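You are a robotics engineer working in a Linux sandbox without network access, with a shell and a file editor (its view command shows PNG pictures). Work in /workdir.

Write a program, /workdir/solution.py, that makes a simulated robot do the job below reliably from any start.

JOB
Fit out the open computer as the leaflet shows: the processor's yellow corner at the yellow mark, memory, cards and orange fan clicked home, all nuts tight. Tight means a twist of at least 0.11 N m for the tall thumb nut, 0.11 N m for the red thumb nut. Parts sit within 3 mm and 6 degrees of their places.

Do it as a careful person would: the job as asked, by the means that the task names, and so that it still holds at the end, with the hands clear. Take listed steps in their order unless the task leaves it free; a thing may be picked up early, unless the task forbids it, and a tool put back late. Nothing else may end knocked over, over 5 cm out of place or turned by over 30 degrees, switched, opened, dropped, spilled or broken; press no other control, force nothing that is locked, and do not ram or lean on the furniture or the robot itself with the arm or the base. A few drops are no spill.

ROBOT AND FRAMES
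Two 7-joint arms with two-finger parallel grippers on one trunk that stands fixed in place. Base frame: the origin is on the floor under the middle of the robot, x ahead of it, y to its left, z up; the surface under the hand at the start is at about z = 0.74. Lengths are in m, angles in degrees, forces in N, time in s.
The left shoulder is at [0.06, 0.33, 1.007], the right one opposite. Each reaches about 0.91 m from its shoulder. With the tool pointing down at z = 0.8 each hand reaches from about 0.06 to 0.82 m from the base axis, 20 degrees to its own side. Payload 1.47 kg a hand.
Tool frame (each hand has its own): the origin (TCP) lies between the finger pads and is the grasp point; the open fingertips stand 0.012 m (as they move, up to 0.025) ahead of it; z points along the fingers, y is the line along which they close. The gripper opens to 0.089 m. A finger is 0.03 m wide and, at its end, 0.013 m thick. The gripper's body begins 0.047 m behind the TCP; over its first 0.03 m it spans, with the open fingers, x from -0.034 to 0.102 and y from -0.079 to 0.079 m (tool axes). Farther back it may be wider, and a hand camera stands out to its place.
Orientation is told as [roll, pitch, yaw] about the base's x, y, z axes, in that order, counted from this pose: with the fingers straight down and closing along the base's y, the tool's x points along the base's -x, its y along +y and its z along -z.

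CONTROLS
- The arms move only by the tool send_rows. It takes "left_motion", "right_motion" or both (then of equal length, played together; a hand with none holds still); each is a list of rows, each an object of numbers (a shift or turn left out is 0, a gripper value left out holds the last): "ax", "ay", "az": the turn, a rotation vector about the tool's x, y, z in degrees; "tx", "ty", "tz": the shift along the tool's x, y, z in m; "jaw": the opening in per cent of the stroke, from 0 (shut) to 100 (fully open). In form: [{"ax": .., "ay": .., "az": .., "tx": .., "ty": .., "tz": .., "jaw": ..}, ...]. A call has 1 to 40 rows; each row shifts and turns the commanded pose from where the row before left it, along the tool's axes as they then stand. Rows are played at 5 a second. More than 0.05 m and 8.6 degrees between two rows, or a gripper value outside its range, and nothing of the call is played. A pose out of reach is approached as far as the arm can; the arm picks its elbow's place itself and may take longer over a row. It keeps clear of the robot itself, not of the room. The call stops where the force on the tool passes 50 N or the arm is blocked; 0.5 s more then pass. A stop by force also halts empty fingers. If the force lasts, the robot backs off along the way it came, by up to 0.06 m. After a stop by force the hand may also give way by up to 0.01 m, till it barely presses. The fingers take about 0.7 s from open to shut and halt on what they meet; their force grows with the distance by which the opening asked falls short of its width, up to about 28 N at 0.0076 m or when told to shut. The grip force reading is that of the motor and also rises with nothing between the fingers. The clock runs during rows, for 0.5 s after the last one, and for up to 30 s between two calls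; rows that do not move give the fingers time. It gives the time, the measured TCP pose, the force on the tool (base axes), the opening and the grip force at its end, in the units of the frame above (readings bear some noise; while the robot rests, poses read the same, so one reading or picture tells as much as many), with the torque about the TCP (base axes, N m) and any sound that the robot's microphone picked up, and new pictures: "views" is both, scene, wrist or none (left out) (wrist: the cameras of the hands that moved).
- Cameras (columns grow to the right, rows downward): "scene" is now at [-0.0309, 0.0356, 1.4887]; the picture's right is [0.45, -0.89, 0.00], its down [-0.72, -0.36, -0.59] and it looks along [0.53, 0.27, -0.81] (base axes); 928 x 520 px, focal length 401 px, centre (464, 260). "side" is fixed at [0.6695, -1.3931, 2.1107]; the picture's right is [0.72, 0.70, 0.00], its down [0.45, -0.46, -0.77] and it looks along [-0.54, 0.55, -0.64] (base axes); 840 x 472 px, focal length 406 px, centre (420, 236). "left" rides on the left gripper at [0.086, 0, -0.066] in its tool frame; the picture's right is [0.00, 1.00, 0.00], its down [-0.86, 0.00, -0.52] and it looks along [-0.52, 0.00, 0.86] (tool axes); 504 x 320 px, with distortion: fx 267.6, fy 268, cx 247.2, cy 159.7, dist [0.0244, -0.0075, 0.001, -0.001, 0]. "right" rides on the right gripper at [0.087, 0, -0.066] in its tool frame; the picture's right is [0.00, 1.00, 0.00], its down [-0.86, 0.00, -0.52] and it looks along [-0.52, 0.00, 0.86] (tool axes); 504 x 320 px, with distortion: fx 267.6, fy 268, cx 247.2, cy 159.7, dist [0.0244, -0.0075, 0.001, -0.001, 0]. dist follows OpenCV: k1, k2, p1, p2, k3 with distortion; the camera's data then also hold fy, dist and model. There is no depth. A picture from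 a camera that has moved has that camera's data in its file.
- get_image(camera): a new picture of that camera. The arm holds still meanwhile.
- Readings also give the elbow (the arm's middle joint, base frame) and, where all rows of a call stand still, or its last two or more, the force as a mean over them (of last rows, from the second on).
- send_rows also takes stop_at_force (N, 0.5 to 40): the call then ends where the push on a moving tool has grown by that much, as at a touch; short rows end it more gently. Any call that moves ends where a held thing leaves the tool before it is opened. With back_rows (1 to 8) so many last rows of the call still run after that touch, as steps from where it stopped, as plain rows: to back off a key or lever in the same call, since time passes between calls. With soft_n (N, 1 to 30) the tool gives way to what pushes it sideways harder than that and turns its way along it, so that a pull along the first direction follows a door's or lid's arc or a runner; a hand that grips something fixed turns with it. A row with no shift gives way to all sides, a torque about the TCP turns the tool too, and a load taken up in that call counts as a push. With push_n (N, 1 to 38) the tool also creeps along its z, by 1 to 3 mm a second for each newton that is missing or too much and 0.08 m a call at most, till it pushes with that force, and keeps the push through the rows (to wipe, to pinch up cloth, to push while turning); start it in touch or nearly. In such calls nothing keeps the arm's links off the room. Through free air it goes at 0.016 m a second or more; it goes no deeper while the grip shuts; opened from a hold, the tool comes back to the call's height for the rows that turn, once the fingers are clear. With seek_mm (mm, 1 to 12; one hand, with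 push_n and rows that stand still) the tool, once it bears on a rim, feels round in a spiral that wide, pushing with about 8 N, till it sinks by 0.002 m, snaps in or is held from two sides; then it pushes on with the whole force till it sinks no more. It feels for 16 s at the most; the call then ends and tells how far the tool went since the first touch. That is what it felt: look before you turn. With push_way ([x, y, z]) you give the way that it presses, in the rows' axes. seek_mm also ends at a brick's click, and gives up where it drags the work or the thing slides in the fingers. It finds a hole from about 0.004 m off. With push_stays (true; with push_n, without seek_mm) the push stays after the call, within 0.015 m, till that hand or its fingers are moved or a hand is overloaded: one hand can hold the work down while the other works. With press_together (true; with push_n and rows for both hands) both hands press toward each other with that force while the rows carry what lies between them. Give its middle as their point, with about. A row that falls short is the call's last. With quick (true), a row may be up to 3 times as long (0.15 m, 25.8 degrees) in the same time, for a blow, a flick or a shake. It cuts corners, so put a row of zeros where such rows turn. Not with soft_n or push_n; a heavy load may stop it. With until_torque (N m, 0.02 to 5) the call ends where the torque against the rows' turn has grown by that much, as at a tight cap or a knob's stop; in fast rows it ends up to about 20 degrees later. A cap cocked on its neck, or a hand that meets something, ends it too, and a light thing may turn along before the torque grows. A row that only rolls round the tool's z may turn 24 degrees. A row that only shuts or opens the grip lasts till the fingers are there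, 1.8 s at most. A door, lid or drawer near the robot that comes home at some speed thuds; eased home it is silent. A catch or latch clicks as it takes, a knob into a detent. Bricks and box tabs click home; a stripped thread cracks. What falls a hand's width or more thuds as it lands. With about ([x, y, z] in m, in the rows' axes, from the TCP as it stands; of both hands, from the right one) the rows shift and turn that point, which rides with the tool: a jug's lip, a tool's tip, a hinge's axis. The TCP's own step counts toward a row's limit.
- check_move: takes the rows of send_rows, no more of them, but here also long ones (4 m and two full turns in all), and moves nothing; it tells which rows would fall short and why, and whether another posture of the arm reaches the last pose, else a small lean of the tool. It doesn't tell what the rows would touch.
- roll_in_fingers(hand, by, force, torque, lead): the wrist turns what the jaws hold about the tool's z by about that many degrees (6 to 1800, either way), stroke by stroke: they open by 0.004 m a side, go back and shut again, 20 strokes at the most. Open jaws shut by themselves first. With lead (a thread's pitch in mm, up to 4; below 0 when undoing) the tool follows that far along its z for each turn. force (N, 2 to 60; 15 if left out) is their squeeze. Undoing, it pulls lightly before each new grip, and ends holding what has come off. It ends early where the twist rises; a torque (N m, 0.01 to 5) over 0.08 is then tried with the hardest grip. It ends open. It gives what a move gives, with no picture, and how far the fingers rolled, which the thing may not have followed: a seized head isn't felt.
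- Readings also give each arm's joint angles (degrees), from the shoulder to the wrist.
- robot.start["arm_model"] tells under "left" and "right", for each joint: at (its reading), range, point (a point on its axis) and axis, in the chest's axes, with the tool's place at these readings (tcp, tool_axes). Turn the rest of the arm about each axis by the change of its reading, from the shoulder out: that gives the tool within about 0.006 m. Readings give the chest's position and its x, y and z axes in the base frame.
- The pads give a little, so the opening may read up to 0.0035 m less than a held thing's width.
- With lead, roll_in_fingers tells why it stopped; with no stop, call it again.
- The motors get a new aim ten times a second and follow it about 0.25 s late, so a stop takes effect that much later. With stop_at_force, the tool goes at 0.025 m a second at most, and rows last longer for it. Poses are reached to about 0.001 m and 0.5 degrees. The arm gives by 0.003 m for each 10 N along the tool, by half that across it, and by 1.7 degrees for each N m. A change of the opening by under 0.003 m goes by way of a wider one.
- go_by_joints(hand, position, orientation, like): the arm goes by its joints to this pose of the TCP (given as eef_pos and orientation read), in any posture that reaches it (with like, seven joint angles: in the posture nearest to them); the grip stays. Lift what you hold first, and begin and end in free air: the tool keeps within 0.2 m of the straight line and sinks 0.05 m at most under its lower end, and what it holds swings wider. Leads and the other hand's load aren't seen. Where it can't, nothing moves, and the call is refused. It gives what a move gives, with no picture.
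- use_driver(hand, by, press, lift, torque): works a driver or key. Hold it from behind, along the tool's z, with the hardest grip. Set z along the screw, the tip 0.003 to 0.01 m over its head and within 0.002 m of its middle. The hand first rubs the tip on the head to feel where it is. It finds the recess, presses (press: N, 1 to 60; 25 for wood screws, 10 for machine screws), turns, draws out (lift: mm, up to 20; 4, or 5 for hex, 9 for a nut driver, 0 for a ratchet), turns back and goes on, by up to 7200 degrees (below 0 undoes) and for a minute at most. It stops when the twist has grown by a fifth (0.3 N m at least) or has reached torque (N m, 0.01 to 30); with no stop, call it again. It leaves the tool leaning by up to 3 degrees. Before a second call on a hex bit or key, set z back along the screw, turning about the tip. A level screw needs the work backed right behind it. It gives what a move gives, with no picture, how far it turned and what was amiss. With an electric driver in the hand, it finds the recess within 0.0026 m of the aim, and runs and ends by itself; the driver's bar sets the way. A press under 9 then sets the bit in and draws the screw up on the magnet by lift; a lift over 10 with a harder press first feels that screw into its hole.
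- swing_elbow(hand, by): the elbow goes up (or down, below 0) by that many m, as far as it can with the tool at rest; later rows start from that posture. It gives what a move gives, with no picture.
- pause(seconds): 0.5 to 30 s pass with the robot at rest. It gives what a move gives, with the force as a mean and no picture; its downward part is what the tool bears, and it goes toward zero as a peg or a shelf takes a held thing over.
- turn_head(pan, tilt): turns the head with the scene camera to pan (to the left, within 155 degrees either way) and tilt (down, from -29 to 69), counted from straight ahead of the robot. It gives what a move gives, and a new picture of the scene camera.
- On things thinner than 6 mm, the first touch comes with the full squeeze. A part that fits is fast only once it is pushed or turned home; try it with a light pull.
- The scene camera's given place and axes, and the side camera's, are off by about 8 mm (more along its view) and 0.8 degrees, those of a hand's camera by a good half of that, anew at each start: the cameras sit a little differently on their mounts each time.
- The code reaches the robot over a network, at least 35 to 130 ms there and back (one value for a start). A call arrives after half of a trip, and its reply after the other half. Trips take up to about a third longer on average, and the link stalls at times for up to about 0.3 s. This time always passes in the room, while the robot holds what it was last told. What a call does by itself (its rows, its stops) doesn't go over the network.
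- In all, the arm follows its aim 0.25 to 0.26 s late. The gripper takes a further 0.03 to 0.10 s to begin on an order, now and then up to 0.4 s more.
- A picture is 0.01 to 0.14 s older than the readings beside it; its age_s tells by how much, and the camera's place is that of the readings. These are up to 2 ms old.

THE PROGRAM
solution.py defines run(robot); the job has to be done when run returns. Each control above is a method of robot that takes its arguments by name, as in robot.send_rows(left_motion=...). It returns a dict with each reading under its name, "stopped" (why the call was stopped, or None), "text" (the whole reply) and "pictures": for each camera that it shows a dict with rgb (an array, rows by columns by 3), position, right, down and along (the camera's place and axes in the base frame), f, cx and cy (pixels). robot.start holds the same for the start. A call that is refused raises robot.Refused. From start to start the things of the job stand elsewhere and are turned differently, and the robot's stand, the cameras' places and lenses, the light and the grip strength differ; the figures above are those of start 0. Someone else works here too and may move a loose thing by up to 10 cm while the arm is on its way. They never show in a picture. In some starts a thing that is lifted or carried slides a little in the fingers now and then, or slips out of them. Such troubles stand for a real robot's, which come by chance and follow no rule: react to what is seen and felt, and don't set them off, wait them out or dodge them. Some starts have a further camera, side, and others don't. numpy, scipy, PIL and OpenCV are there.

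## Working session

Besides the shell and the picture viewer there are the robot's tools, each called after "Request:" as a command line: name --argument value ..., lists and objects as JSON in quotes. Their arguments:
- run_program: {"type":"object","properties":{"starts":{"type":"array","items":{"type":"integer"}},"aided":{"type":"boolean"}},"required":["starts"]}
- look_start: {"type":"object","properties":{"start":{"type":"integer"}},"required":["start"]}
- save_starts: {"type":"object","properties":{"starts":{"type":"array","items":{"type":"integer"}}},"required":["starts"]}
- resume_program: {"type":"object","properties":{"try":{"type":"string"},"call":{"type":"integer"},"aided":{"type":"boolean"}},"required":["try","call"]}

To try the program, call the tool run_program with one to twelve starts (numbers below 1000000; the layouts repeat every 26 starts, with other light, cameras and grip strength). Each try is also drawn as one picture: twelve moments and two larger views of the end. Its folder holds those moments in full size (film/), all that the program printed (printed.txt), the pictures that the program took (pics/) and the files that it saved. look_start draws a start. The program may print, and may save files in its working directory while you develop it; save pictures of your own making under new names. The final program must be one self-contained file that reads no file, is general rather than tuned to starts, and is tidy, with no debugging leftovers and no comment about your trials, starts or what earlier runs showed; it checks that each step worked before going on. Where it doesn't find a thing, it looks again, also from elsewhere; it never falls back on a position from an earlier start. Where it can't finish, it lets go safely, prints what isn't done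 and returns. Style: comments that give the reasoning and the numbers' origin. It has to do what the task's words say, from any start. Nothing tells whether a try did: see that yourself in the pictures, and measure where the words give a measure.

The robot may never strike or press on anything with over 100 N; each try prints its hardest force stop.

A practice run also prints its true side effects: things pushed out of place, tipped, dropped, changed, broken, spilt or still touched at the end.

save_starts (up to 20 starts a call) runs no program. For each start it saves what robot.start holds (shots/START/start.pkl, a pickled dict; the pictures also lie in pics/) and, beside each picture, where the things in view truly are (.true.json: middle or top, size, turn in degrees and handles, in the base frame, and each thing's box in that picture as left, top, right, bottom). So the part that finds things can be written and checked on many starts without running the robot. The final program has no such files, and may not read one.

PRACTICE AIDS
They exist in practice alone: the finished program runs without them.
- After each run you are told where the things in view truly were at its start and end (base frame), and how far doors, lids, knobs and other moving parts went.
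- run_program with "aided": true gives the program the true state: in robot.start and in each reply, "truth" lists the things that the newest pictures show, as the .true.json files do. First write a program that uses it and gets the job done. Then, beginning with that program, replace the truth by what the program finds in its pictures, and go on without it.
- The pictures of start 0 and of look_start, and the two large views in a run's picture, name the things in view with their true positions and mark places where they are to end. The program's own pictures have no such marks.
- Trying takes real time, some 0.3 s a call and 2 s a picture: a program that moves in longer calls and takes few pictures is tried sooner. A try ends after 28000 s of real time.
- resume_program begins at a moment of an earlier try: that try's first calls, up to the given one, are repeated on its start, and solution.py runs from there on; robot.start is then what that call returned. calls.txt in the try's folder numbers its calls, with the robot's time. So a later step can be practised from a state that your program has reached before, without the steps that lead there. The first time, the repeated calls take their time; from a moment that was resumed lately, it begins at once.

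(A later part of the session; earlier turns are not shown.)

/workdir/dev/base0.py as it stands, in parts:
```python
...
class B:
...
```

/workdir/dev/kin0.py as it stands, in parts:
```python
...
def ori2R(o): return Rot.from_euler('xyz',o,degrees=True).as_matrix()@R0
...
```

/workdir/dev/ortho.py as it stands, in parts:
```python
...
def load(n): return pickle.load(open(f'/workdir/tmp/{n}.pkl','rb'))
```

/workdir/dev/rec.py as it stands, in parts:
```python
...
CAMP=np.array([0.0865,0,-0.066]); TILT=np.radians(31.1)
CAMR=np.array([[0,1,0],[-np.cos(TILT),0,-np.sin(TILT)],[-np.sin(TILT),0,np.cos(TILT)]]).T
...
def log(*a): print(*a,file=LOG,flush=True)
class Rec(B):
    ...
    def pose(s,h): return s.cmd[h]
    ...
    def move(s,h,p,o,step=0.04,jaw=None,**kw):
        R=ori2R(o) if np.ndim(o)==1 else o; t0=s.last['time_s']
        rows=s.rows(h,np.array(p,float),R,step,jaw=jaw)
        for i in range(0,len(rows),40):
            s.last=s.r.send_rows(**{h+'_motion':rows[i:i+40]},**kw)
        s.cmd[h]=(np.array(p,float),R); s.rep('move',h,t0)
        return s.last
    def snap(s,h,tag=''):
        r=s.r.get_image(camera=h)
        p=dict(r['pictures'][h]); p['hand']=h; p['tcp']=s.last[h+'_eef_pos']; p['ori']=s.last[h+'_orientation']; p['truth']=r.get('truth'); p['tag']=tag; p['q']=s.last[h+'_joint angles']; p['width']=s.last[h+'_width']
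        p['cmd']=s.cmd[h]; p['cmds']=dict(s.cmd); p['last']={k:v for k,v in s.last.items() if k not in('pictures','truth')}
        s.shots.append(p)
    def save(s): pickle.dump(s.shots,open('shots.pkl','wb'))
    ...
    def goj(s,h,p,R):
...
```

View /workdir/tmp/a.png

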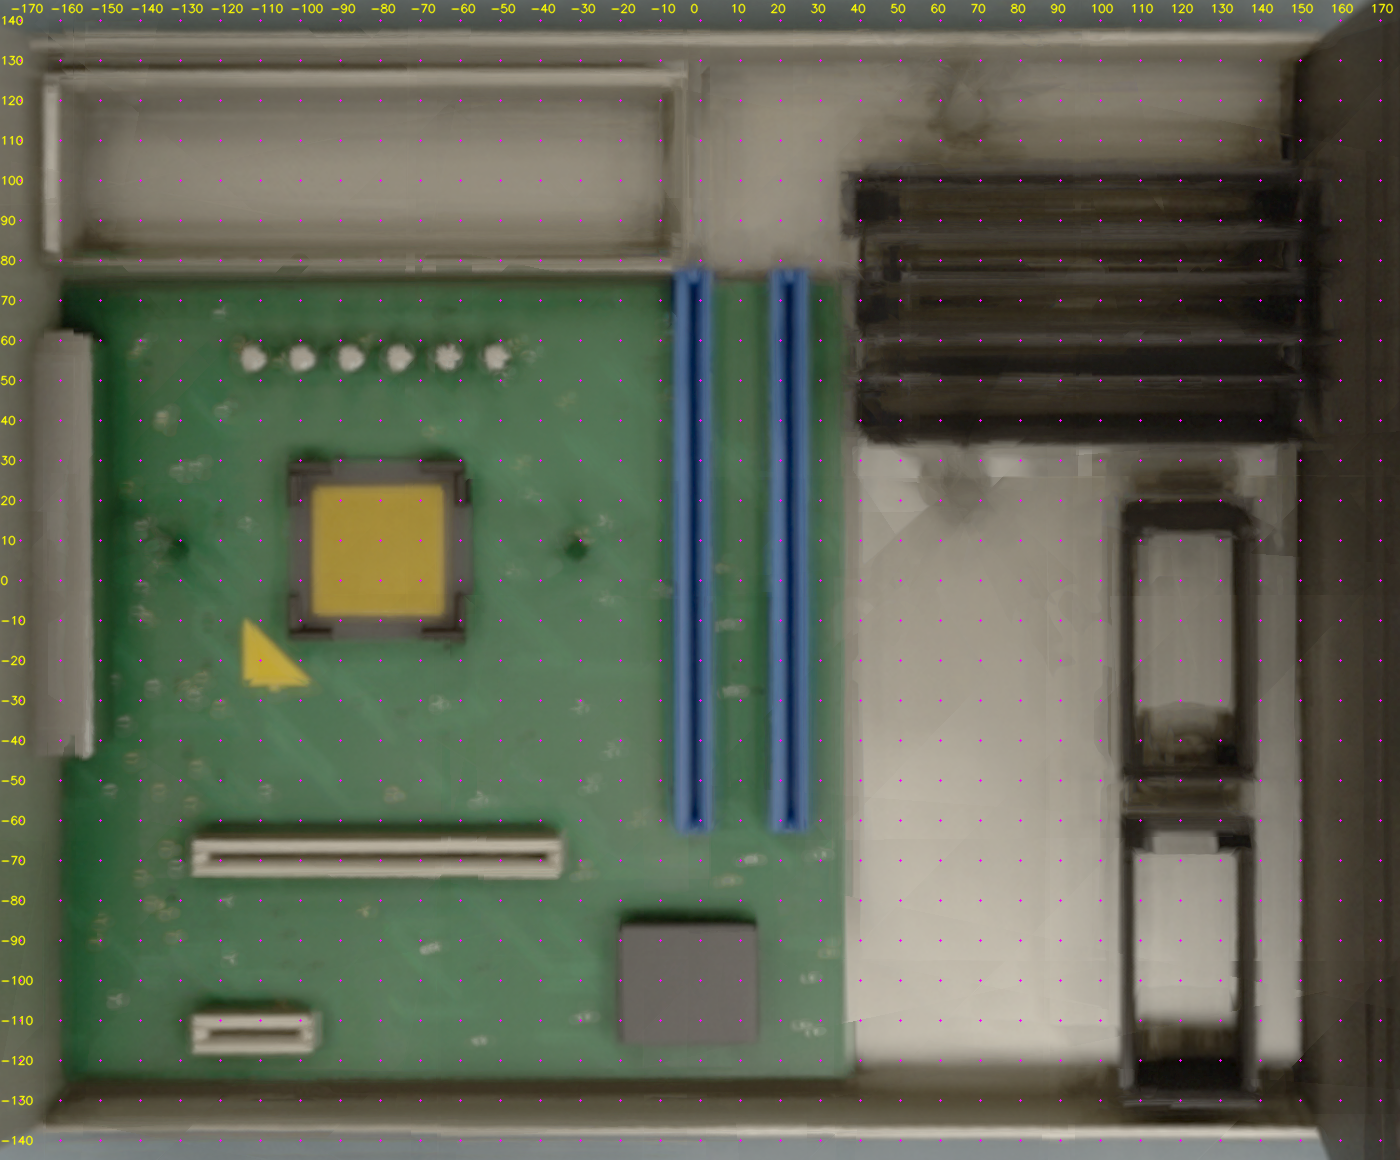

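View /workdir/tmp/b.png

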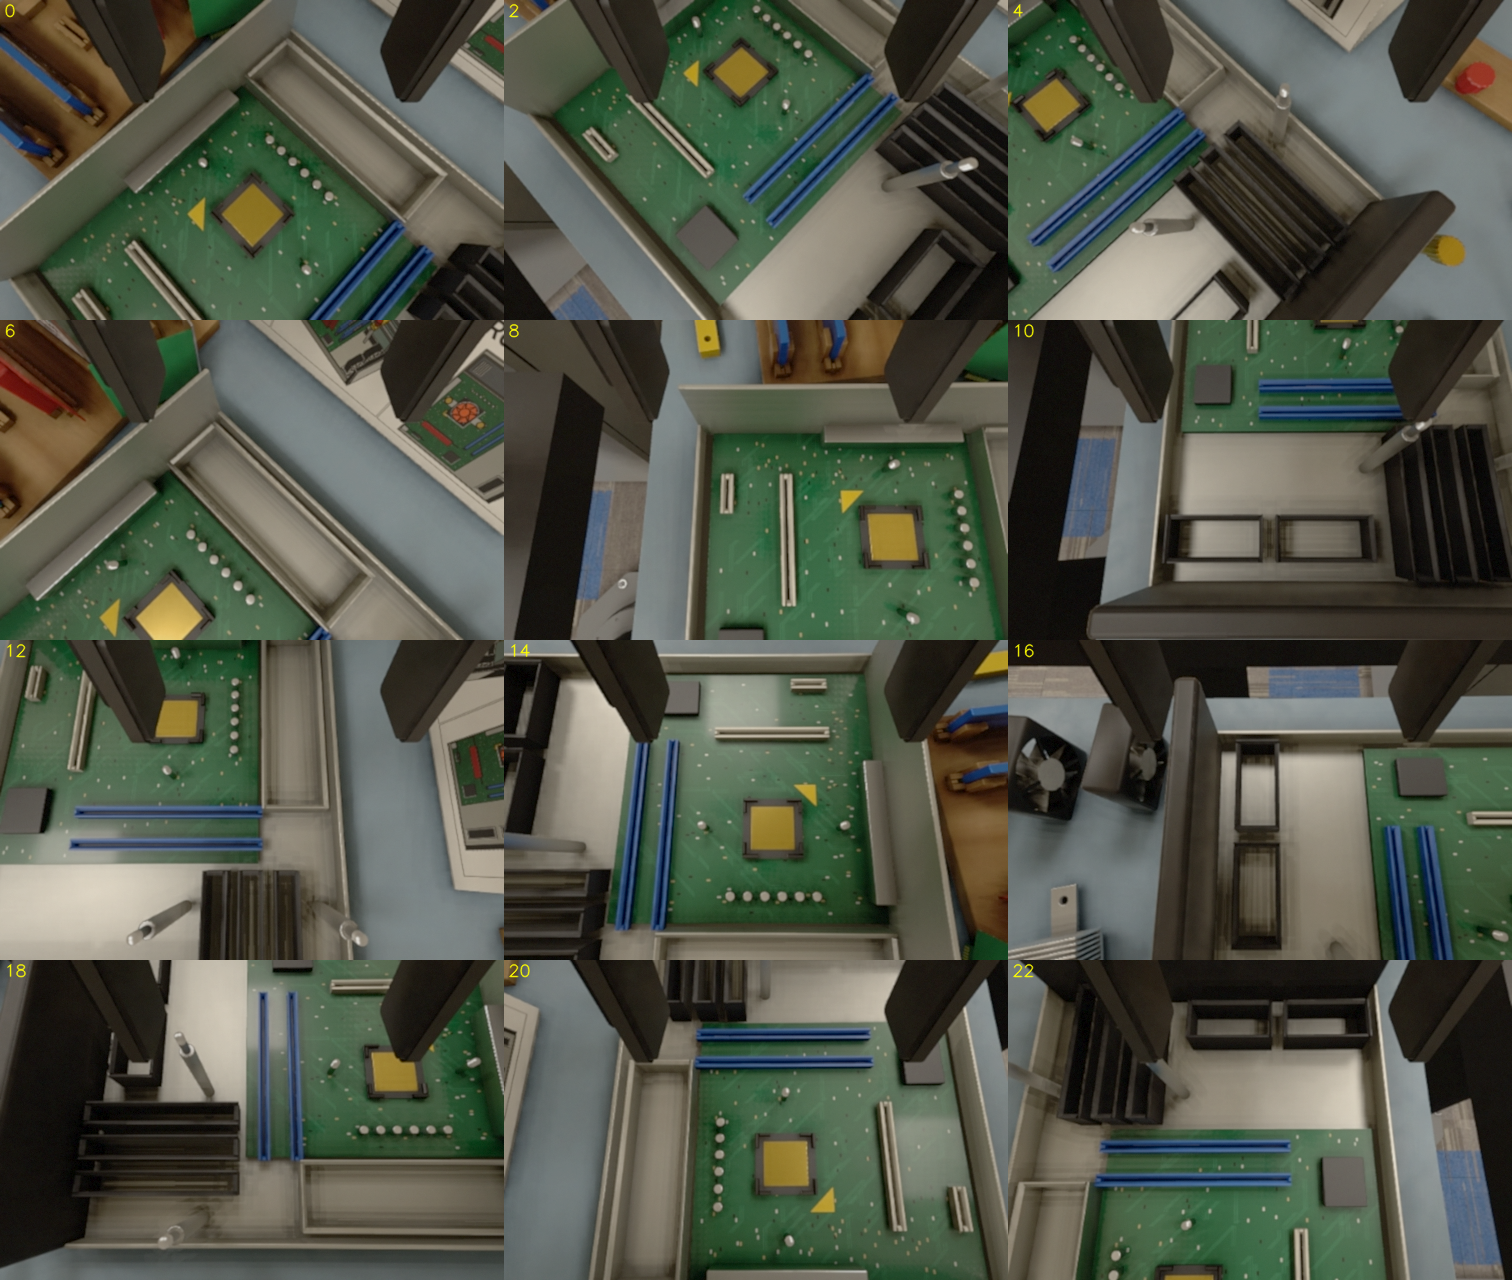

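```bash
cd /workdir; cat > dev/lay.py <<'E'
import json,glob,sys,numpy as np
def layout(n):
    out=[]
    for d in glob.glob('/workdir/shots/*'):
        if int(d.split('/')[-1])%26!=n%26: continue
        for f in sorted(glob.glob(d+'/pics/*.true.json')):
            for t in json.load(open(f))['things']:
                if not any(o['name']==t['name'] and np.linalg.norm(np.subtract(o['centre'],t['centre']))<0.006 for o in out): out.append(t)
    return sorted(out,key=lambda t:t['name'])
if __name__=='__main__':
    for n in sys.argv[1:]:
        print(n)
        for t in layout(int(n)): print(' ',t['name'],t['centre'],t['size'],t['yaw'],t['tilt'],t['foot_top_z'],round(np.hypot(t['centre'][0]-0.06,t['centre'][1]-0.33),3))
E
python dev/lay.py 9 11; cat dev/tomo.py dev/ba.py
```

```text
9
  case fan [0.457, 0.076, 0.77] [0.025, 0.06, 0.06] -98.0 0 [0.74, 0.8] 0.471
  case fan [0.412, 0.022, 0.77] [0.025, 0.06, 0.06] -87.0 0 [0.74, 0.8] 0.468
  clamp bar [0.388, 0.628, 0.745] [0.12, 0.018, 0.01] -101.0 0 [0.74, 0.75] 0.443
  disk drive [0.62, 0.585, 0.787] [0.1, 0.01, 0.07] -93.0 0 [0.752, 0.822] 0.615
  disk drive [0.662, 0.583, 0.787] [0.1, 0.01, 0.07] -93.0 0 [0.752, 0.822] 0.653
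  disk drive [0.704, 0.581, 0.787] [0.1, 0.01, 0.07] -93.0 0 [0.752, 0.822] 0.691
  graphics card [0.572, 0.596, 0.784] [0.146, 0.017, 0.064] -93.0 0 [0.752, 0.816] 0.577
  heat sink [0.592, 0.045, 0.757] [0.12, 0.054, 0.035] -3.0 0 [0.74, 0.775] 0.604
  memory stick [0.452, 0.594, 0.768] [0.006, 0.133, 0.033] -3.0 0 [0.752, 0.785] 0.473
  memory stick [0.494, 0.592, 0.768] [0.006, 0.133, 0.033] -3.0 0 [0.752, 0.785] 0.507
  open computer case [0.514, 0.287, 0.787] [0.331, 0.27, 0.094] -84.0 0 [0.74, 0.834] 0.456
  orange fan [0.602, -0.045, 0.749] [0.06, 0.06, 0.019] -61.0 0 [0.74, 0.759] 0.659
  power supply [0.446, -0.075, 0.781] [0.15, 0.04, 0.082] 146.0 0 [0.74, 0.821] 0.559
  processor [0.655, -0.022, 0.742] [0.038, 0.038, 0.005] -168.0 0 [0.74, 0.744] 0.691
  tall thumb nut [0.714, 0.067, 0.763] [0.018, 0.018, 0.047] -153.0 0 [0.74, 0.787] 0.705
  tall thumb nut [0.807, 0.046, 0.773] [0.018, 0.018, 0.047] -159.0 0 [0.75, 0.797] 0.799
11
  case fan [0.366, 0.117, 0.77] [0.025, 0.06, 0.06] -87.0 0 [0.74, 0.8] 0.373
  case fan [0.391, 0.035, 0.77] [0.025, 0.06, 0.06] -71.0 0 [0.74, 0.8] 0.443
  clamp bar [0.43, 0.773, 0.745] [0.12, 0.018, 0.01] 107.0 0 [0.74, 0.75] 0.577
  disk drive [0.569, 0.608, 0.787] [0.1, 0.01, 0.07] -91.0 0 [0.752, 0.822] 0.58
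  disk drive [0.611, 0.607, 0.787] [0.1, 0.01, 0.07] -91.0 0 [0.752, 0.822] 0.617
  disk drive [0.653, 0.606, 0.787] [0.1, 0.01, 0.07] -91.0 0 [0.752, 0.822] 0.654
  graphics card [0.52, 0.616, 0.784] [0.146, 0.017, 0.064] -91.0 0 [0.752, 0.816] 0.542
  heat sink [0.531, 0.114, 0.757] [0.12, 0.054, 0.035] 2.0 0 [0.74, 0.775] 0.518
  memory stick [0.401, 0.61, 0.768] [0.006, 0.133, 0.033] -1.0 0 [0.752, 0.785] 0.441
  memory stick [0.443, 0.61, 0.768] [0.006, 0.133, 0.033] -1.0 0 [0.752, 0.785] 0.474
  open computer case [0.474, 0.33, 0.787] [0.331, 0.27, 0.094] -92.0 0 [0.74, 0.834] 0.414
  orange fan [0.571, 0.008, 0.749] [0.06, 0.06, 0.019] -92.0 0 [0.74, 0.759] 0.604
  power supply [0.49, -0.018, 0.781] [0.15, 0.04, 0.082] 89.0 0 [0.74, 0.821] 0.553
  processor [0.735, -0.045, 0.742] [0.038, 0.038, 0.005] -155.0 0 [0.74, 0.744] 0.772
  tall thumb nut [0.772, 0.115, 0.763] [0.018, 0.018, 0.047] 23.0 0 [0.74, 0.787] 0.744
  tall thumb nut [0.728, 0.178, 0.763] [0.018, 0.018, 0.047] -135.0 0 [0.74, 0.787] 0.685
from ortho import *
from scipy.ndimage import maximum_filter
def section(sh,T,axis,ar,br,cr,s=5,maxd=0.32,nc=10,side=None,thr=0.25):
    """edges that run along `axis` (0,1,2); a,b are the other two axes in order"""
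    ia,ib=[i for i in range(3) if i!=axis]
    a=np.arange(ar[0]*s,ar[1]*s)/s; b=np.arange(br[1]*s,br[0]*s,-1)/s
    X=np.zeros((len(b),len(a),3),np.float32); X[...,ia]=a[None]; X[...,ib]=b[:,None]
    S=np.zeros(X.shape[:2]);N=np.zeros(X.shape[:2])
    for p in sh:
        C=(p['P']-T[:3,3])@T[:3,:3]*1e3
        if side is not None and not side(C): continue
        d=X-C; d[...,axis]=0; dist=np.linalg.norm(d,axis=-1); n=np.zeros_like(d); n[...,ia]=-d[...,ib]; n[...,ib]=d[...,ia]; n/=dist[...,None]
        if 'L' not in p: p['L']=np.log(p['rgb'].astype(np.float32)+12)
        acc=np.zeros(X.shape,np.float32);cnt=np.zeros(X.shape[:2])
        for c in np.linspace(cr[0],cr[1],nc):
            X[...,axis]=c
            uv,z=proj(p,X[::8,::8]/1e3@T[:3,:3].T+T[:3,3])
            if not ((z>0.02)&(z<maxd)&(uv[...,0]>0)&(uv[...,0]<503)&(uv[...,1]>0)&(uv[...,1]<319)).any(): continue
            v=[]
            for sg in(1,-1):
                uv,z=proj(p,(X+sg*n*(dist[...,None]/268*0.5))/1e3@T[:3,:3].T+T[:3,3]); uv=uv.astype(np.float32)
                v.append(cv2.remap(p['L'],uv[...,0],uv[...,1],cv2.INTER_CUBIC))
            u,w=uv[...,0],uv[...,1]
            ok=(z>0.02)&(z<maxd)&(u>1)&(u<502)&(w>1)&(w<318)&~((w>218)&((u<150)|(u>340)))
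            acc+=(v[0]-v[1])*ok[...,None];cnt+=ok
        g=np.linalg.norm(acc,axis=-1)/np.maximum(cnt,1); w=(cnt>=nc/2)
        S+=w*g/(g+thr);N+=w
    S=S/np.maximum(N,4)
    pk=(S==maximum_filter(S,7)); ii,jj=np.nonzero(pk); o=np.argsort(-S[ii,jj])
    peaks=[(round(float(a[jj[k]]),1),round(float(b[ii[k]]),1),round(float(S[ii[k],jj[k]]),2)) for k in o]
    im=cv2.applyColorMap(np.clip(255*(S/S.max())**1.5,0,255).astype(np.uint8),cv2.COLORMAP_INFERNO)
    z=10/s; im=cv2.resize(im,None,fx=z,fy=z,interpolation=cv2.INTER_CUBIC)
    for x in range(int(np.ceil(ar[0]/5))*5,ar[1],5):
        for y in range(int(np.ceil(br[0]/5))*5,br[1],5): cv2.circle(im,(int((x-ar[0])*10),int((br[1]-y)*10)),1,(0,255,0),-1)
        cv2.putText(im,str(x),(int((x-ar[0])*10)-10,12),0,0.38,(0,255,255),1,cv2.LINE_AA)
    for y in range(int(np.ceil(br[0]/5))*5,br[1],5): cv2.putText(im,str(y),(0,int((br[1]-y)*10)+4),0,0.38,(0,255,255),1,cv2.LINE_AA)
    return im,peaks
def pack(ims,out,W=1800):
    rows=[];cur=[];w=0
    for im in ims:
        if w+im.shape[1]>W and cur: rows.append(cur);cur=[];w=0
        cur.append(im);w+=im.shape[1]+4
    rows.append(cur); R=[]
    for r in rows:
        H=max(i.shape[0] for i in r); R.append(np.hstack([np.pad(i,((0,H-i.shape[0]+4),(0,4),(0,0)),constant_values=128) for i in r]))
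    W=max(r.shape[1] for r in R); cv2.imwrite(out,np.vstack([np.pad(r,((0,0),(0,W-r.shape[1]),(0,0))) for r in R]))
def run(sh,T,jobs,out='/workdir/tmp/a.png',n=8,**kw):
    ims=[]
    for name,*j in jobs:
        im,pk=section(sh,T,*j,**kw); cv2.putText(im,name,(30,im.shape[0]-6),0,0.5,(255,255,255),1,cv2.LINE_AA); ims.append(im); print(name,sorted(pk[:n]))
    if out: pack(ims,out)
import pickle,cv2,numpy as np,sys
from scipy.spatial.transform import Rotation as Rot
from scipy.optimize import least_squares
from scipy.sparse import lil_matrix
import scipy.sparse as sp, scipy.sparse.linalg as spl
sys.path.insert(0,'/workdir/dev')
from kin0 import *
def camK(p): return np.array([[p['f'],0,p['cx']],[0,p['fy'],p['cy']],[0,0,1]])
def camR(p):
    M=np.array([p['right'],p['down'],p['along']]).T
    U,S,V=np.linalg.svd(M); return U@V
def tracks(sh):
    sift=cv2.SIFT_create(contrastThreshold=0.012,nfeatures=1200,enable_precise_upscale=True)
    F=[]
    for p in sh:
        g=cv2.cvtColor((255*(p['rgb']/255.)**0.7).astype(np.uint8),cv2.COLOR_RGB2GRAY)
        m=np.full(g.shape,255,np.uint8); m[222:,:150]=0; m[222:,340:]=0
        k,d=sift.detectAndCompute(g,m)
        uv=np.array([x.pt for x in k]); sz=np.array([x.size for x in k]); ok=sz<9
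        uv=uv[ok]; d=d[ok]; d=np.sqrt(d/d.sum(1,keepdims=True))
        n=cv2.undistortPoints(uv[:,None],camK(p),np.array(p['dist']))[:,0]
        ray=np.c_[n,np.ones(len(n))]@camR(p).T; ray/=np.linalg.norm(ray,axis=1)[:,None]
        F.append((uv,d,n,ray))
    par={}
    def find(a):
        while par.setdefault(a,a)!=a: a=par[a]
        return a
    for i in range(len(sh)):
        for j in range(i):
            S=F[i][1]@F[j][1].T
            a=S.argmax(1); b=S.argmax(0); ii=np.nonzero(b[a]==np.arange(len(a)))[0]; jj=a[ii]
            top=np.sort(S[ii],1)[:,-2:]; ok=np.sqrt(np.maximum(0,2-2*top[:,1]))<0.8*np.sqrt(2-2*top[:,0])
            ii,jj=ii[ok],jj[ok]
            r1,r2=F[i][3][ii],F[j][3][jj]; bl=sh[j]['position']-sh[i]['position']
            n=np.cross(r1,r2); nn=np.linalg.norm(n,axis=1)+1e-9
            t1=(np.cross(bl,r2)*n).sum(1)/nn**2; X=sh[i]['position']+r1*t1[:,None]
            ok=(np.abs(n@bl)/nn<0.012)&(X[:,2]>0.72)&(X[:,2]<0.86)
            if ok.sum()<8: continue
            for u,v in zip(ii[ok],jj[ok]): par[find((i,u))]=find((j,v))
    T={}
    for a in list(par): T.setdefault(find(a),[]).append(a)
    obs=[];X=[]
    for t in T.values():
        if len(t)<2 or len(set(a for a,b in t))<len(t): continue
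        A=np.zeros((3,3));bb=np.zeros(3)
        for i,u in t:
            P=np.eye(3)-np.outer(F[i][3][u],F[i][3][u]);A+=P;bb+=P@sh[i]['position']
        if np.linalg.eigvalsh(A)[0]<0.02: continue
        for i,u in t: obs.append((i,len(X),*F[i][2][u]))
        X.append(np.linalg.solve(A,bb))
    return np.array(obs),np.array(X)
def solve(sh,obs,X,sp_=0.002,sr=0.004,free_f=True):
    n=len(sh); ci=obs[:,0].astype(int); xi=obs[:,1].astype(int); uv=obs[:,2:]
    Rc=np.array([camR(p) for p in sh]); Pc=np.array([p['position'] for p in sh])
    def cams(x):
        he=x[:6]; d=x[9:9+6*n].reshape(n,6)
        Rh=Rot.from_rotvec(he[3:]).as_matrix()
        Rd=Rot.from_rotvec(d[:,3:]).as_matrix()
        tcp=np.array([p['tcp'] for p in sh])
        P=tcp+np.einsum('nij,nj->ni',Rd,Pc+Rc@he[:3]-tcp)+d[:,:3]
        return Rd@Rc@Rh,P
    def res(x):
        R,P=cams(x); Xp=x[9+6*n:].reshape(-1,3)
        c=np.einsum('nji,nj->ni',R[ci],Xp[xi]-P[ci])
        return ((c[:,:2]/c[:,2:]*(1+x[6])+x[7:9]-uv)*268)
    x=np.r_[np.zeros(9+6*n),X.ravel()]; m=len(obs)
    prior=np.r_[[1/0.005]*3,[1/0.01]*3,[1/0.02 if free_f else 1e6],[1/0.01 if free_f else 1e6]*2,np.tile([1/sp_]*3+[1/sr]*3,n),np.zeros(X.size)+1e-3]
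    for it in range(25):
        r=res(x); e=np.linalg.norm(r,axis=1); sc=max(0.3,6*0.75**it); w=1/np.sqrt(1+(e/sc)**2)/0.3
        rows=[];cols=[];vals=[]
        for k in range(18):
            dx=np.zeros_like(x)
            if k<9: dx[k]=1e-6; col=np.full(m,k)
            elif k<15: dx[9+k-9:9+6*n:6]=1e-6; col=9+6*ci+k-9
            else: dx[9+6*n+k-15::3]=1e-6; col=9+6*n+3*xi+k-15
            J=(res(x+dx)-r)/1e-6*w[:,None]
            rows.append(np.arange(2*m));cols.append(np.repeat(col,2));vals.append(J.ravel())
        J=sp.csr_matrix((np.concatenate(vals),(np.concatenate(rows),np.concatenate(cols))),shape=(2*m,len(x)))
        x0=np.r_[x[:9+6*n],np.zeros(X.size)]
        H=J.T@J+sp.diags(prior**2+1); g=J.T@(r*w[:,None]).ravel()+prior**2*x0
        k=9+6*n; H=H.tocsr(); A=H[:k,:k].toarray(); Bm=H[:k,k:]; D=H[k:,k:]
        m3=D.shape[0]//3; Db=np.zeros((m3,3,3))
        for a in range(3):
            for b in range(3): Db[:,a,b]=np.asarray(D[np.arange(m3)*3+a,np.arange(m3)*3+b]).ravel()
        Di=sp.bsr_matrix((np.linalg.inv(Db),np.arange(m3),np.arange(m3+1))).tocsr()
        BD=Bm@Di; da=np.linalg.solve(A-(BD@Bm.T).toarray(),g[:k]-BD@g[k:])
        x=x-np.r_[da,Di@(g[k:]-Bm.T@da)]
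    e=np.linalg.norm(res(x),axis=1)
    return x,cams(x),e,ci
```

Request:
save_starts --starts '[37,63,89,115,141,167,193,219,245,271,35,61,87,113,139,165,191,217,243,269]'

```text
shots/37: start.pkl, pics/000_scene.true.json, pics/000_right.true.json, pics/000_left.true.json, pics/000_side.true.json
shots/63: start.pkl, pics/000_scene.true.json, pics/000_right.true.json, pics/000_left.true.json, pics/000_side.true.json
shots/89: start.pkl, pics/000_scene.true.json, pics/000_right.true.json, pics/000_left.true.json, pics/000_side.true.json
shots/115: start.pkl, pics/000_scene.true.json, pics/000_right.true.json, pics/000_left.true.json, pics/000_side.true.json
shots/141: start.pkl, pics/000_scene.true.json, pics/000_right.true.json, pics/000_left.true.json, pics/000_side.true.json
shots/167: start.pkl, pics/000_scene.true.json, pics/000_right.true.json, pics/000_left.true.json, pics/000_side.true.json
shots/193: start.pkl, pics/000_scene.true.json, pics/000_right.true.json, pics/000_left.true.json, pics/000_side.true.json
shots/219: start.pkl, pics/000_scene.true.json, pics/000_right.true.json, pics/000_left.true.json, pics/000_side.true.json
shots/245: start.pkl, pics/000_scene.true.json, pics/000_right.true.json, pics/000_left.true.json, pics/000_side.true.json
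shots/271: start.pkl, pics/000_scene.true.json, pics/000_right.true.json, pics/000_left.true.json, pics/000_side.true.json
shots/35: start.pkl, pics/000_scene.true.json, pics/000_right.true.json, pics/000_left.true.json, pics/000_side.true.json
shots/61: start.pkl, pics/000_scene.true.json, pics/000_right.true.json, pics/000_left.true.json, pics/000_side.true.json
shots/87: start.pkl, pics/000_scene.true.json, pics/000_right.true.json, pics/000_left.true.json, pics/000_side.true.json
shots/113: start.pkl, pics/000_scene.true.json, pics/000_right.true.json, pics/000_left.true.json, pics/000_side.true.json
shots/139: start.pkl, pics/000_scene.true.json, pics/000_right.true.json, pics/000_left.true.json, pics/000_side.true.json
shots/165: start.pkl, pics/000_scene.true.json, pics/000_right.true.json, pics/000_left.true.json, pics/000_side.true.json
shots/191: start.pkl, pics/000_scene.true.json, pics/000_right.true.json, pics/000_left.true.json, pics/000_side.true.json
shots/217: start.pkl, pics/000_scene.true.json, pics/000_right.true.json, pics/000_left.true.json, pics/000_side.true.json
shots/243: start.pkl, pics/000_scene.true.json, pics/000_right.true.json, pics/000_left.true.json, pics/000_side.true.json
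shots/269: start.pkl, pics/000_scene.true.json, pics/000_right.true.json, pics/000_left.true.json, pics/000_side.true.json
```

```bash
cd /workdir; cat > dev/sharp.py <<'E'
import pickle,cv2,numpy as np,sys
def sharp(rgb):
    g=np.log(rgb.astype(np.float32).mean(-1)+8)
    def G(s):
        b=cv2.GaussianBlur(g,(0,0),s); return np.hypot(cv2.Scharr(b,-1,1,0),cv2.Scharr(b,-1,0,1))
    a,b=G(0.5),G(2.0); m=(b>np.percentile(b,98))&(a>=cv2.dilate(a,np.ones((1,3))))
    return np.percentile(a[m]/b[m],80)
if __name__=='__main__':
  for n in sys.argv[1:]:
    s=pickle.load(open(f'shots/{n}/start.pkl','rb'))
    print(n,int(n)%26,[(h,round(float(sharp(s['pictures'][h]['rgb'])),2),int(s['pictures'][h]['rgb'].mean())) for h in('left','right')])
E
python dev/sharp.py 11 37 63 89 115 141 167 193 219 245 271 9 35 61 87 113 139 165 191 217 243 269 22 25
```

```text
11 11 [('left', 2.85, 64), ('right', 2.63, 62)]
37 11 [('left', 2.6, 54), ('right', 2.29, 72)]
63 11 [('left', 2.71, 61), ('right', 2.51, 49)]
89 11 [('left', 2.54, 70), ('right', 2.99, 83)]
115 11 [('left', 2.87, 63), ('right', 2.4, 67)]
141 11 [('left', 2.14, 67), ('right', 2.8, 55)]
167 11 [('left', 2.5, 65), ('right', 2.56, 55)]
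193 11 [('left', 2.64, 58), ('right', 2.76, 66)]
219 11 [('left', 2.52, 77), ('right', 2.49, 73)]
245 11 [('left', 2.42, 64), ('right', 2.56, 57)]
271 11 [('left', 2.77, 62), ('right', 2.46, 63)]
9 9 [('left', 2.58, 58), ('right', 2.47, 59)]
35 9 [('left', 2.47, 61), ('right', 2.22, 59)]
61 9 [('left', 2.21, 60), ('right', 2.01, 61)]
87 9 [('left', 3.1, 68), ('right', 2.19, 67)]
113 9 [('left', 2.63, 83), ('right', 2.45, 90)]
139 9 [('left', 2.45, 80), ('right', 2.75, 104)]
165 9 [('left', 2.85, 54), ('right', 2.51, 61)]
191 9 [('left', 2.52, 62), ('right', 2.32, 55)]
217 9 [('left', 2.54, 66), ('right', 2.63, 61)]
243 9 [('left', 2.25, 66), ('right', 2.61, 64)]
269 9 [('left', 2.42, 61), ('right', 2.54, 58)]
22 22 [('left', 2.33, 62), ('right', 2.77, 75)]
25 25 [('left', 2.62, 69), ('right', 2.5, 62)]
```

```bash
cd /workdir; cat > dev/exp.py <<'E'
import sys; sys.path.insert(0,'/workdir/dev')
from rec import *
from lay import layout
START=int(os.getcwd().split('start')[-1]) if 'start' in os.getcwd() else 0
def tip(w): return 0.012+np.sqrt(.055**2-(.035465-(.089-w)/2)**2)-.042039
def Rz(a): return Rot.from_euler('z',a,degrees=True).as_matrix()
def aim(T,yaw,pitch,d):
    R=ori2R([0,pitch,yaw]); al=R@CAMR[:,2]-0.15*R@CAMR[:,1]; al/=np.linalg.norm(al)
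    return np.array(T)-al*d-R@CAMP,R
UP=np.array([0,0,1.])
class X(Rec):
    def __init__(s,robot):
        super().__init__(robot); s.L=layout(START); c=s.part('open computer case'); s.cp=np.array(c['centre'][:2]+[0.74]); s.cy=c['yaw']
    def part(s,n,i=0): return sorted([t for t in s.L if t['name']==n],key=lambda t:t['centre'][0])[i]
    def case(s,x,y,z): return s.cp+Rz(s.cy)@np.array([x,y,z])/1e3
    def incase(s,p): return np.round((np.array(p)-s.cp)@Rz(s.cy)*1e3,1)
    def raw(s,h,rows,**kw):
        t0=s.last['time_s']
        s.last=s.r.send_rows(**{h+'_motion':rows},**kw); s.after(h,'raw %s'%kw,t0)
    def after(s,h,what,t0):
        s.cmd[h]=(B.pose(s,h)[0],s.cmd[h][1] if 'soft' not in what and 'roll' not in what else B.pose(s,h)[1]); s.tell(h,what,t0)
    def tell(s,h,what,t0):
        l=s.last; extra=[x for x in l['text'].split('\n') if not any(x.startswith(k) for k in('left_','right_','time_s','chest','head pan','left joints','right joints'))]
        log(' ',what,'case',s.incase(l[h+'_eef_pos']),l[h+'_orientation'],'F',l[h+'_force'],l.get(h+'_mean force'),'T',l[h+'_ft_torque'],'w',l[h+'_width'],l[h+'_finger_force'],'dt',round(l['time_s']-t0,1),' | '.join(extra)[:500])
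    def jaw(s,h,w):
        t0=s.last['time_s']; s.last=s.r.send_rows(**{h+'_motion':[{'jaw':float(np.clip(w/0.089*100,0,100))}]}); s.tell(h,'jaw %g'%w,t0)
    def go(s,h,p,R,**kw):
        t0=s.last['time_s']; s.move(h,p,R,**kw)
        if s.last['stopped']: s.after(h,'stopped',t0)
    def up(s,h,z): p,R=s.cmd[h]; s.go(h,[p[0],p[1],z],R)
    def pick(s,h,xy,ztip,R,w,wo,touch=False):
        if np.ndim(R)==1: R=ori2R(R)
        p=np.array([xy[0],xy[1],ztip])-R[:,2]*tip(w)
        s.goj(h,[p[0],p[1],0.93],R); s.jaw(h,wo)
        s.go(h,p+UP*0.03,R); s.snap(h,'pre')
        s.go(h,p+UP*(-0.004 if touch else 0),R,step=0.005,stop_at_force=3)
        s.jaw(h,0); s.snap(h,'closed'); s.go(h,s.cmd[h][0]+UP*0.03,R,step=0.01); s.up(h,0.96); s.tell(h,'lifted',0); s.snap(h,'held')
    def truth(s,cam,names):
        r=s.r.get_image(camera=cam)
        for t in r.get('truth') or []:
            if any(n in t['name'] for n in names): log('   truth',t['name'],t['centre'],s.incase(t['centre']),t['yaw'],round((t['yaw']-s.cy+180)%360-180),t['tilt'])
    def present(s,tag,below,long):
        P=np.array([0.42,0.25,1.0]); T=P-UP*below
        s.goj('left',P,[0,0,90]); s.goj('right',*aim(T,90,-55,0.21 if long else 0.14))
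        for yaw in (90,135,180,225,270):
            s.goj('left',P,[0,0,yaw]); s.snap('right',tag)
        if long:
            s.goj('left',P,[0,0,90 if long==1 else 180]); s.move('right',*aim(T,90,-55,0.15)); s.snap('right',tag); s.move('right',*aim(T,90,-55,0.21))
        s.move('right',*aim(T,90,-55,0.21 if long else 0.16))
        for yaw in (90,180):
            R=Rot.from_euler('x',-50,degrees=True).as_matrix()@ori2R([0,0,yaw])
            if s.goj('left',T-R[:,2]*below,R): s.snap('right',tag)
        s.goj('left',P,[0,0,90]); s.goj('right',[0.35,-0.15,1.08],[0,0,90]); s.snap('left','held2'); s.save()
E
cat > solution.py <<'E'
import sys; sys.path.insert(0,'/workdir/dev')
from exp import *
def run(robot):
    b=X(robot); h='left'
    b.goj('right',[0.35,-0.15,1.08],[0,0,90])
    def near(y,want): return y+round((want-y)/180)*180
    def back(t,ztip,R,w,wo):
        R=ori2R(R); p=np.array([*t['centre'][:2],ztip])-R[:,2]*tip(w)
        b.goj(h,[p[0],p[1],0.96],R); b.go(h,p+UP*0.025,R); b.go(h,p-UP*0.002,R,step=0.005,stop_at_force=4); b.jaw(h,wo); b.up(h,0.95)
    def one(name,i,dyaw,want,over,w,wo,long,touch=False,pitch=0):
        t=b.part(name,i); log('==',name,t)
        ztip=t['foot_top_z'][1]-over; o=[0,pitch,near(t['yaw']+dyaw,want)]
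        b.pick(h,t['centre'],ztip,o,w,wo,touch)
        b.present(name,tip(w)-over+t['size'][2]/2,long)
        back(t,ztip,o,w,wo)
    if START==11:
        one('memory stick',0,90,90,0.012,0.006,0.022,2); one('graphics card',0,0,90,0.012,0.017,0.03,2)
    if START==89:
        one('heat sink',0,0,180,0.012,0.054,0.075,2); one('orange fan',0,0,90,0.010,0.06,0.08,0); one('tall thumb nut',0,135,180,0.008,0.018,0.04,0)
    if START==193:
        one('disk drive',0,0,90,0.015,0.01,0.026,2); one('clamp bar',0,0,90,0.008,0.018,0.04,2)
    if START==141:
        one('case fan',1,90,180,0.015,0.025,0.05,0); one('power supply',0,0,90,0.03,0.04,0.07,2)
    if START==139:
        one('processor',0,0,180,0.004,0.038,0.05,0,True)
    b.save()
E
```

```text
(no output)
```

Request:
run_program --starts '[11,89,193,141,139]' --aided true

```text
start 11: the program ran to its end; ended at 101 s after 79 calls; force stops 0; side effects: none; picture: runs/013_start11/film.png
truly, at the start (base frame, m): open computer case middle [0.474, 0.33, 0.787], turned -92.0 degrees; processor middle [0.735, -0.045, 0.742], turned -155.0 degrees; heat sink middle [0.531, 0.114, 0.757], turned 2.0 degrees; disk drive middle [0.569, 0.608, 0.787], turned -91.0 degrees; disk drive middle [0.611, 0.607, 0.787], turned -91.0 degrees; disk drive middle [0.653, 0.606, 0.787], turned -91.0 degrees; clamp bar middle [0.43, 0.773, 0.745], turned 107.0 degrees; case fan middle [0.366, 0.117, 0.77], turned -87.0 degrees; case fan middle [0.391, 0.035, 0.77], turned -71.0 degrees; power supply middle [0.49, -0.018, 0.781], turned 89.0 degrees; tall thumb nut middle [0.772, 0.115, 0.763], turned 23.0 degrees; tall thumb nut middle [0.728, 0.178, 0.763], turned -135.0 degrees; orange fan middle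 [0.571, 0.008, 0.749], turned -92.0 degrees; memory stick middle [0.401, 0.61, 0.768], turned -1.0 degrees; memory stick middle [0.443, 0.61, 0.768], turned -1.0 degrees; graphics card middle [0.52, 0.616, 0.784], turned -91.0 degrees
truly, at the end (base frame, m): open computer case middle [0.474, 0.33, 0.787], turned -92.0 degrees; processor middle [0.735, -0.045, 0.742], turned -155.0 degrees; heat sink middle [0.531, 0.114, 0.757], turned 2.0 degrees; disk drive middle [0.569, 0.608, 0.787], turned -91.0 degrees; disk drive middle [0.611, 0.607, 0.787], turned -91.0 degrees; disk drive middle [0.653, 0.606, 0.787], turned -91.0 degrees; clamp bar middle [0.43, 0.773, 0.745], turned 107.0 degrees; case fan middle [0.366, 0.117, 0.77], turned -87.0 degrees; case fan middle [0.391, 0.035, 0.77], turned -71.0 degrees; power supply middle [0.49, -0.018, 0.781], turned 89.0 degrees; tall thumb nut middle [0.772, 0.115, 0.763], turned 23.0 degrees; tall thumb nut middle [0.728, 0.178, 0.763], turned -135.0 degrees; orange fan middle [0.571, 0.008, 0.749], turned -92.0 degrees; memory stick middle [0.399, 0.611, 0.78], turned -1.0 degrees; memory stick middle [0.443, 0.61, 0.768], turned -1.0 degrees; graphics card middle [0.52, 0.616, 0.784], turned -91.0 degrees

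start 89: the program ran to its end; ended at 136 s after 109 calls; force stops 0; side effects: none; picture: runs/013_start89/film.png
truly, at the start (base frame, m): open computer case middle [0.474, 0.33, 0.787], turned -92.0 degrees; processor middle [0.735, -0.045, 0.742], turned -155.0 degrees; heat sink middle [0.531, 0.114, 0.757], turned 2.0 degrees; disk drive middle [0.569, 0.608, 0.787], turned -91.0 degrees; disk drive middle [0.611, 0.607, 0.787], turned -91.0 degrees; disk drive middle [0.653, 0.606, 0.787], turned -91.0 degrees; clamp bar middle [0.43, 0.773, 0.745], turned 107.0 degrees; case fan middle [0.366, 0.117, 0.77], turned -87.0 degrees; case fan middle [0.391, 0.035, 0.77], turned -71.0 degrees; power supply middle [0.49, -0.018, 0.781], turned 89.0 degrees; tall thumb nut middle [0.772, 0.115, 0.763], turned 23.0 degrees; tall thumb nut middle [0.728, 0.178, 0.763], turned -135.0 degrees; orange fan middle [0.571, 0.008, 0.749], turned -92.0 degrees; memory stick middle [0.401, 0.61, 0.768], turned -1.0 degrees; memory stick middle [0.443, 0.61, 0.768], turned -1.0 degrees; graphics card middle [0.52, 0.616, 0.784], turned -91.0 degrees
truly, at the end (base frame, m): open computer case middle [0.474, 0.334, 0.787], turned -91.0 degrees; processor middle [0.735, -0.045, 0.742], turned -155.0 degrees; heat sink middle [0.531, 0.113, 0.757], turned 2.0 degrees; disk drive middle [0.569, 0.608, 0.787], turned -91.0 degrees; disk drive middle [0.611, 0.607, 0.787], turned -91.0 degrees; disk drive middle [0.653, 0.606, 0.787], turned -91.0 degrees; clamp bar middle [0.43, 0.773, 0.745], turned 107.0 degrees; case fan middle [0.366, 0.117, 0.77], turned -87.0 degrees; case fan middle [0.385, 0.034, 0.77], turned -72.0 degrees; power supply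 middle [0.479, -0.019, 0.76], turned 108.0 degrees; tall thumb nut middle [0.772, 0.115, 0.763], turned 23.0 degrees; tall thumb nut middle [0.729, 0.179, 0.763], turned -135.0 degrees; orange fan middle [0.569, 0.009, 0.749], turned -90.0 degrees; memory stick middle [0.401, 0.61, 0.768], turned -1.0 degrees; memory stick middle [0.443, 0.61, 0.768], turned -1.0 degrees; graphics card middle [0.52, 0.616, 0.784], turned -91.0 degrees

start 193: the program ran to its end; ended at 102 s after 79 calls; force stops 0; side effects: none; picture: runs/013_start193/film.png
truly, at the start (base frame, m): open computer case middle [0.474, 0.33, 0.787], turned -92.0 degrees; processor middle [0.735, -0.045, 0.742], turned -155.0 degrees; heat sink middle [0.531, 0.113, 0.757], turned 2.0 degrees; disk drive middle [0.569, 0.607, 0.787], turned -91.0 degrees; disk drive middle [0.611, 0.607, 0.787], turned -91.0 degrees; disk drive middle [0.653, 0.606, 0.787], turned -91.0 degrees; clamp bar middle [0.43, 0.773, 0.745], turned 107.0 degrees; case fan middle [0.366, 0.117, 0.77], turned -87.0 degrees; case fan middle [0.391, 0.035, 0.77], turned -71.0 degrees; power supply middle [0.49, -0.018, 0.781], turned 89.0 degrees; tall thumb nut middle [0.772, 0.115, 0.763], turned 23.0 degrees; tall thumb nut middle [0.728, 0.178, 0.763], turned -135.0 degrees; orange fan middle [0.571, 0.008, 0.749], turned -92.0 degrees; memory stick middle [0.401, 0.61, 0.768], turned -1.0 degrees; memory stick middle [0.443, 0.609, 0.768], turned -1.0 degrees; graphics card middle [0.52, 0.616, 0.784], turned -91.0 degrees
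truly, at the end (base frame, m): open computer case middle [0.474, 0.33, 0.787], turned -92.0 degrees; processor middle [0.735, -0.045, 0.742], turned -155.0 degrees; heat sink middle [0.531, 0.113, 0.757], turned 2.0 degrees; disk drive middle [0.569, 0.608, 0.787], turned -91.0 degrees; disk drive middle [0.611, 0.607, 0.787], turned -91.0 degrees; disk drive middle [0.653, 0.606, 0.787], turned -91.0 degrees; clamp bar middle [0.43, 0.772, 0.745], turned 107.0 degrees; case fan middle [0.366, 0.117, 0.77], turned -87.0 degrees; case fan middle [0.391, 0.035, 0.77], turned -71.0 degrees; power supply middle [0.49, -0.018, 0.781], turned 89.0 degrees; tall thumb nut middle [0.772, 0.115, 0.763], turned 23.0 degrees; tall thumb nut middle [0.728, 0.178, 0.763], turned -135.0 degrees; orange fan middle [0.571, 0.008, 0.749], turned -92.0 degrees; graphics card middle [0.52, 0.616, 0.784], turned -91.0 degrees; network card middle [0.479, 0.622, 0.784], turned -91.0 degrees; red thumb nut middle [0.647, 0.152, 0.76], turned -141.0 degrees

start 141: the program ran to its end; ended at 91 s after 74 calls; force stops 0; side effects: none; picture: runs/013_start141/film.png
truly, at the start (base frame, m): open computer case middle [0.474, 0.33, 0.787], turned -92.0 degrees; processor middle [0.735, -0.045, 0.742], turned -155.0 degrees; heat sink middle [0.531, 0.113, 0.757], turned 2.0 degrees; disk drive middle [0.569, 0.607, 0.787], turned -91.0 degrees; disk drive middle [0.611, 0.607, 0.787], turned -91.0 degrees; disk drive middle [0.653, 0.606, 0.787], turned -91.0 degrees; clamp bar middle [0.43, 0.773, 0.745], turned 107.0 degrees; case fan middle [0.366, 0.117, 0.77], turned -87.0 degrees; case fan middle [0.391, 0.035, 0.77], turned -71.0 degrees; power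 supply middle [0.49, -0.018, 0.781], turned 89.0 degrees; tall thumb nut middle [0.772, 0.115, 0.763], turned 23.0 degrees; tall thumb nut middle [0.728, 0.178, 0.763], turned -135.0 degrees; orange fan middle [0.571, 0.008, 0.749], turned -92.0 degrees; memory stick middle [0.401, 0.61, 0.768], turned -1.0 degrees; memory stick middle [0.443, 0.609, 0.768], turned -1.0 degrees; graphics card middle [0.52, 0.616, 0.784], turned -91.0 degrees
truly, at the end (base frame, m): open computer case middle [0.474, 0.33, 0.787], turned -92.0 degrees; processor middle [0.735, -0.045, 0.742], turned -155.0 degrees; heat sink middle [0.531, 0.113, 0.757], turned 2.0 degrees; disk drive middle [0.569, 0.607, 0.787], turned -91.0 degrees; disk drive middle [0.611, 0.607, 0.787], turned -91.0 degrees; disk drive middle [0.653, 0.606, 0.787], turned -91.0 degrees; clamp bar middle [0.43, 0.773, 0.745], turned 107.0 degrees; case fan middle [0.366, 0.117, 0.77], turned -87.0 degrees; case fan middle [0.39, 0.034, 0.77], turned -71.0 degrees; power supply middle [0.492, -0.018, 0.781], turned 88.0 degrees; tall thumb nut middle [0.772, 0.115, 0.763], turned 23.0 degrees; tall thumb nut middle [0.728, 0.178, 0.763], turned -135.0 degrees; orange fan middle [0.571, 0.008, 0.749], turned -92.0 degrees; memory stick middle [0.401, 0.61, 0.768], turned -1.0 degrees; memory stick middle [0.443, 0.609, 0.768], turned -1.0 degrees; graphics card middle [0.52, 0.616, 0.784], turned -91.0 degrees

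start 139: the program ran to its end; ended at 47 s after 35 calls; force stops 0; side effects: none; picture: runs/013_start139/film.png
truly, at the start (base frame, m): open computer case middle [0.514, 0.287, 0.787], turned -84.0 degrees; processor middle [0.655, -0.022, 0.742], turned -168.0 degrees; heat sink middle [0.592, 0.045, 0.757], turned -3.0 degrees; disk drive middle [0.62, 0.585, 0.787], turned -93.0 degrees; disk drive middle [0.662, 0.583, 0.787], turned -93.0 degrees; disk drive middle [0.704, 0.581, 0.787], turned -93.0 degrees; clamp bar middle [0.389, 0.628, 0.745], turned -101.0 degrees; case fan middle [0.457, 0.076, 0.77], turned -98.0 degrees; case fan middle [0.412, 0.022, 0.77], turned -87.0 degrees; power supply middle [0.446, -0.075, 0.781], turned 146.0 degrees; tall thumb nut middle [0.714, 0.067, 0.763], turned -153.0 degrees; tall thumb nut middle [0.807, 0.046, 0.773], turned -159.0 degrees; orange fan middle [0.602, -0.045, 0.749], turned -61.0 degrees; memory stick middle [0.453, 0.594, 0.768], turned -3.0 degrees; memory stick middle [0.495, 0.592, 0.768], turned -3.0 degrees; graphics card middle [0.572, 0.595, 0.784], turned -93.0 degrees
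truly, at the end (base frame, m): open computer case middle [0.514, 0.287, 0.787], turned -84.0 degrees; processor middle [0.654, -0.021, 0.742], turned -168.0 degrees; heat sink middle [0.592, 0.045, 0.757], turned -3.0 degrees; disk drive middle [0.62, 0.585, 0.787], turned -93.0 degrees; disk drive middle [0.662, 0.583, 0.787], turned -93.0 degrees; disk drive middle [0.704, 0.581, 0.787], turned -93.0 degrees; case fan middle [0.457, 0.076, 0.77], turned -98.0 degrees; case fan middle [0.412, 0.022, 0.77], turned -87.0 degrees; power supply middle [0.446, -0.075, 0.781], turned 146.0 degrees; tall thumb nut middle [0.714, 0.067, 0.763], turned -153.0 degrees; tall thumb nut middle [0.807, 0.046, 0.773], turned -159.0 degrees; orange fan middle [0.602, -0.045, 0.749], turned -61.0 degrees; graphics card middle [0.572, 0.595, 0.784], turned -93.0 degrees; network card middle [0.531, 0.603, 0.784], turned -93.0 degrees; red thumb nut middle [0.807, 0.088, 0.76], turned -104.0 degrees; red thumb nut middle [0.786, 0.007, 0.76], turned -104.0 degrees
```

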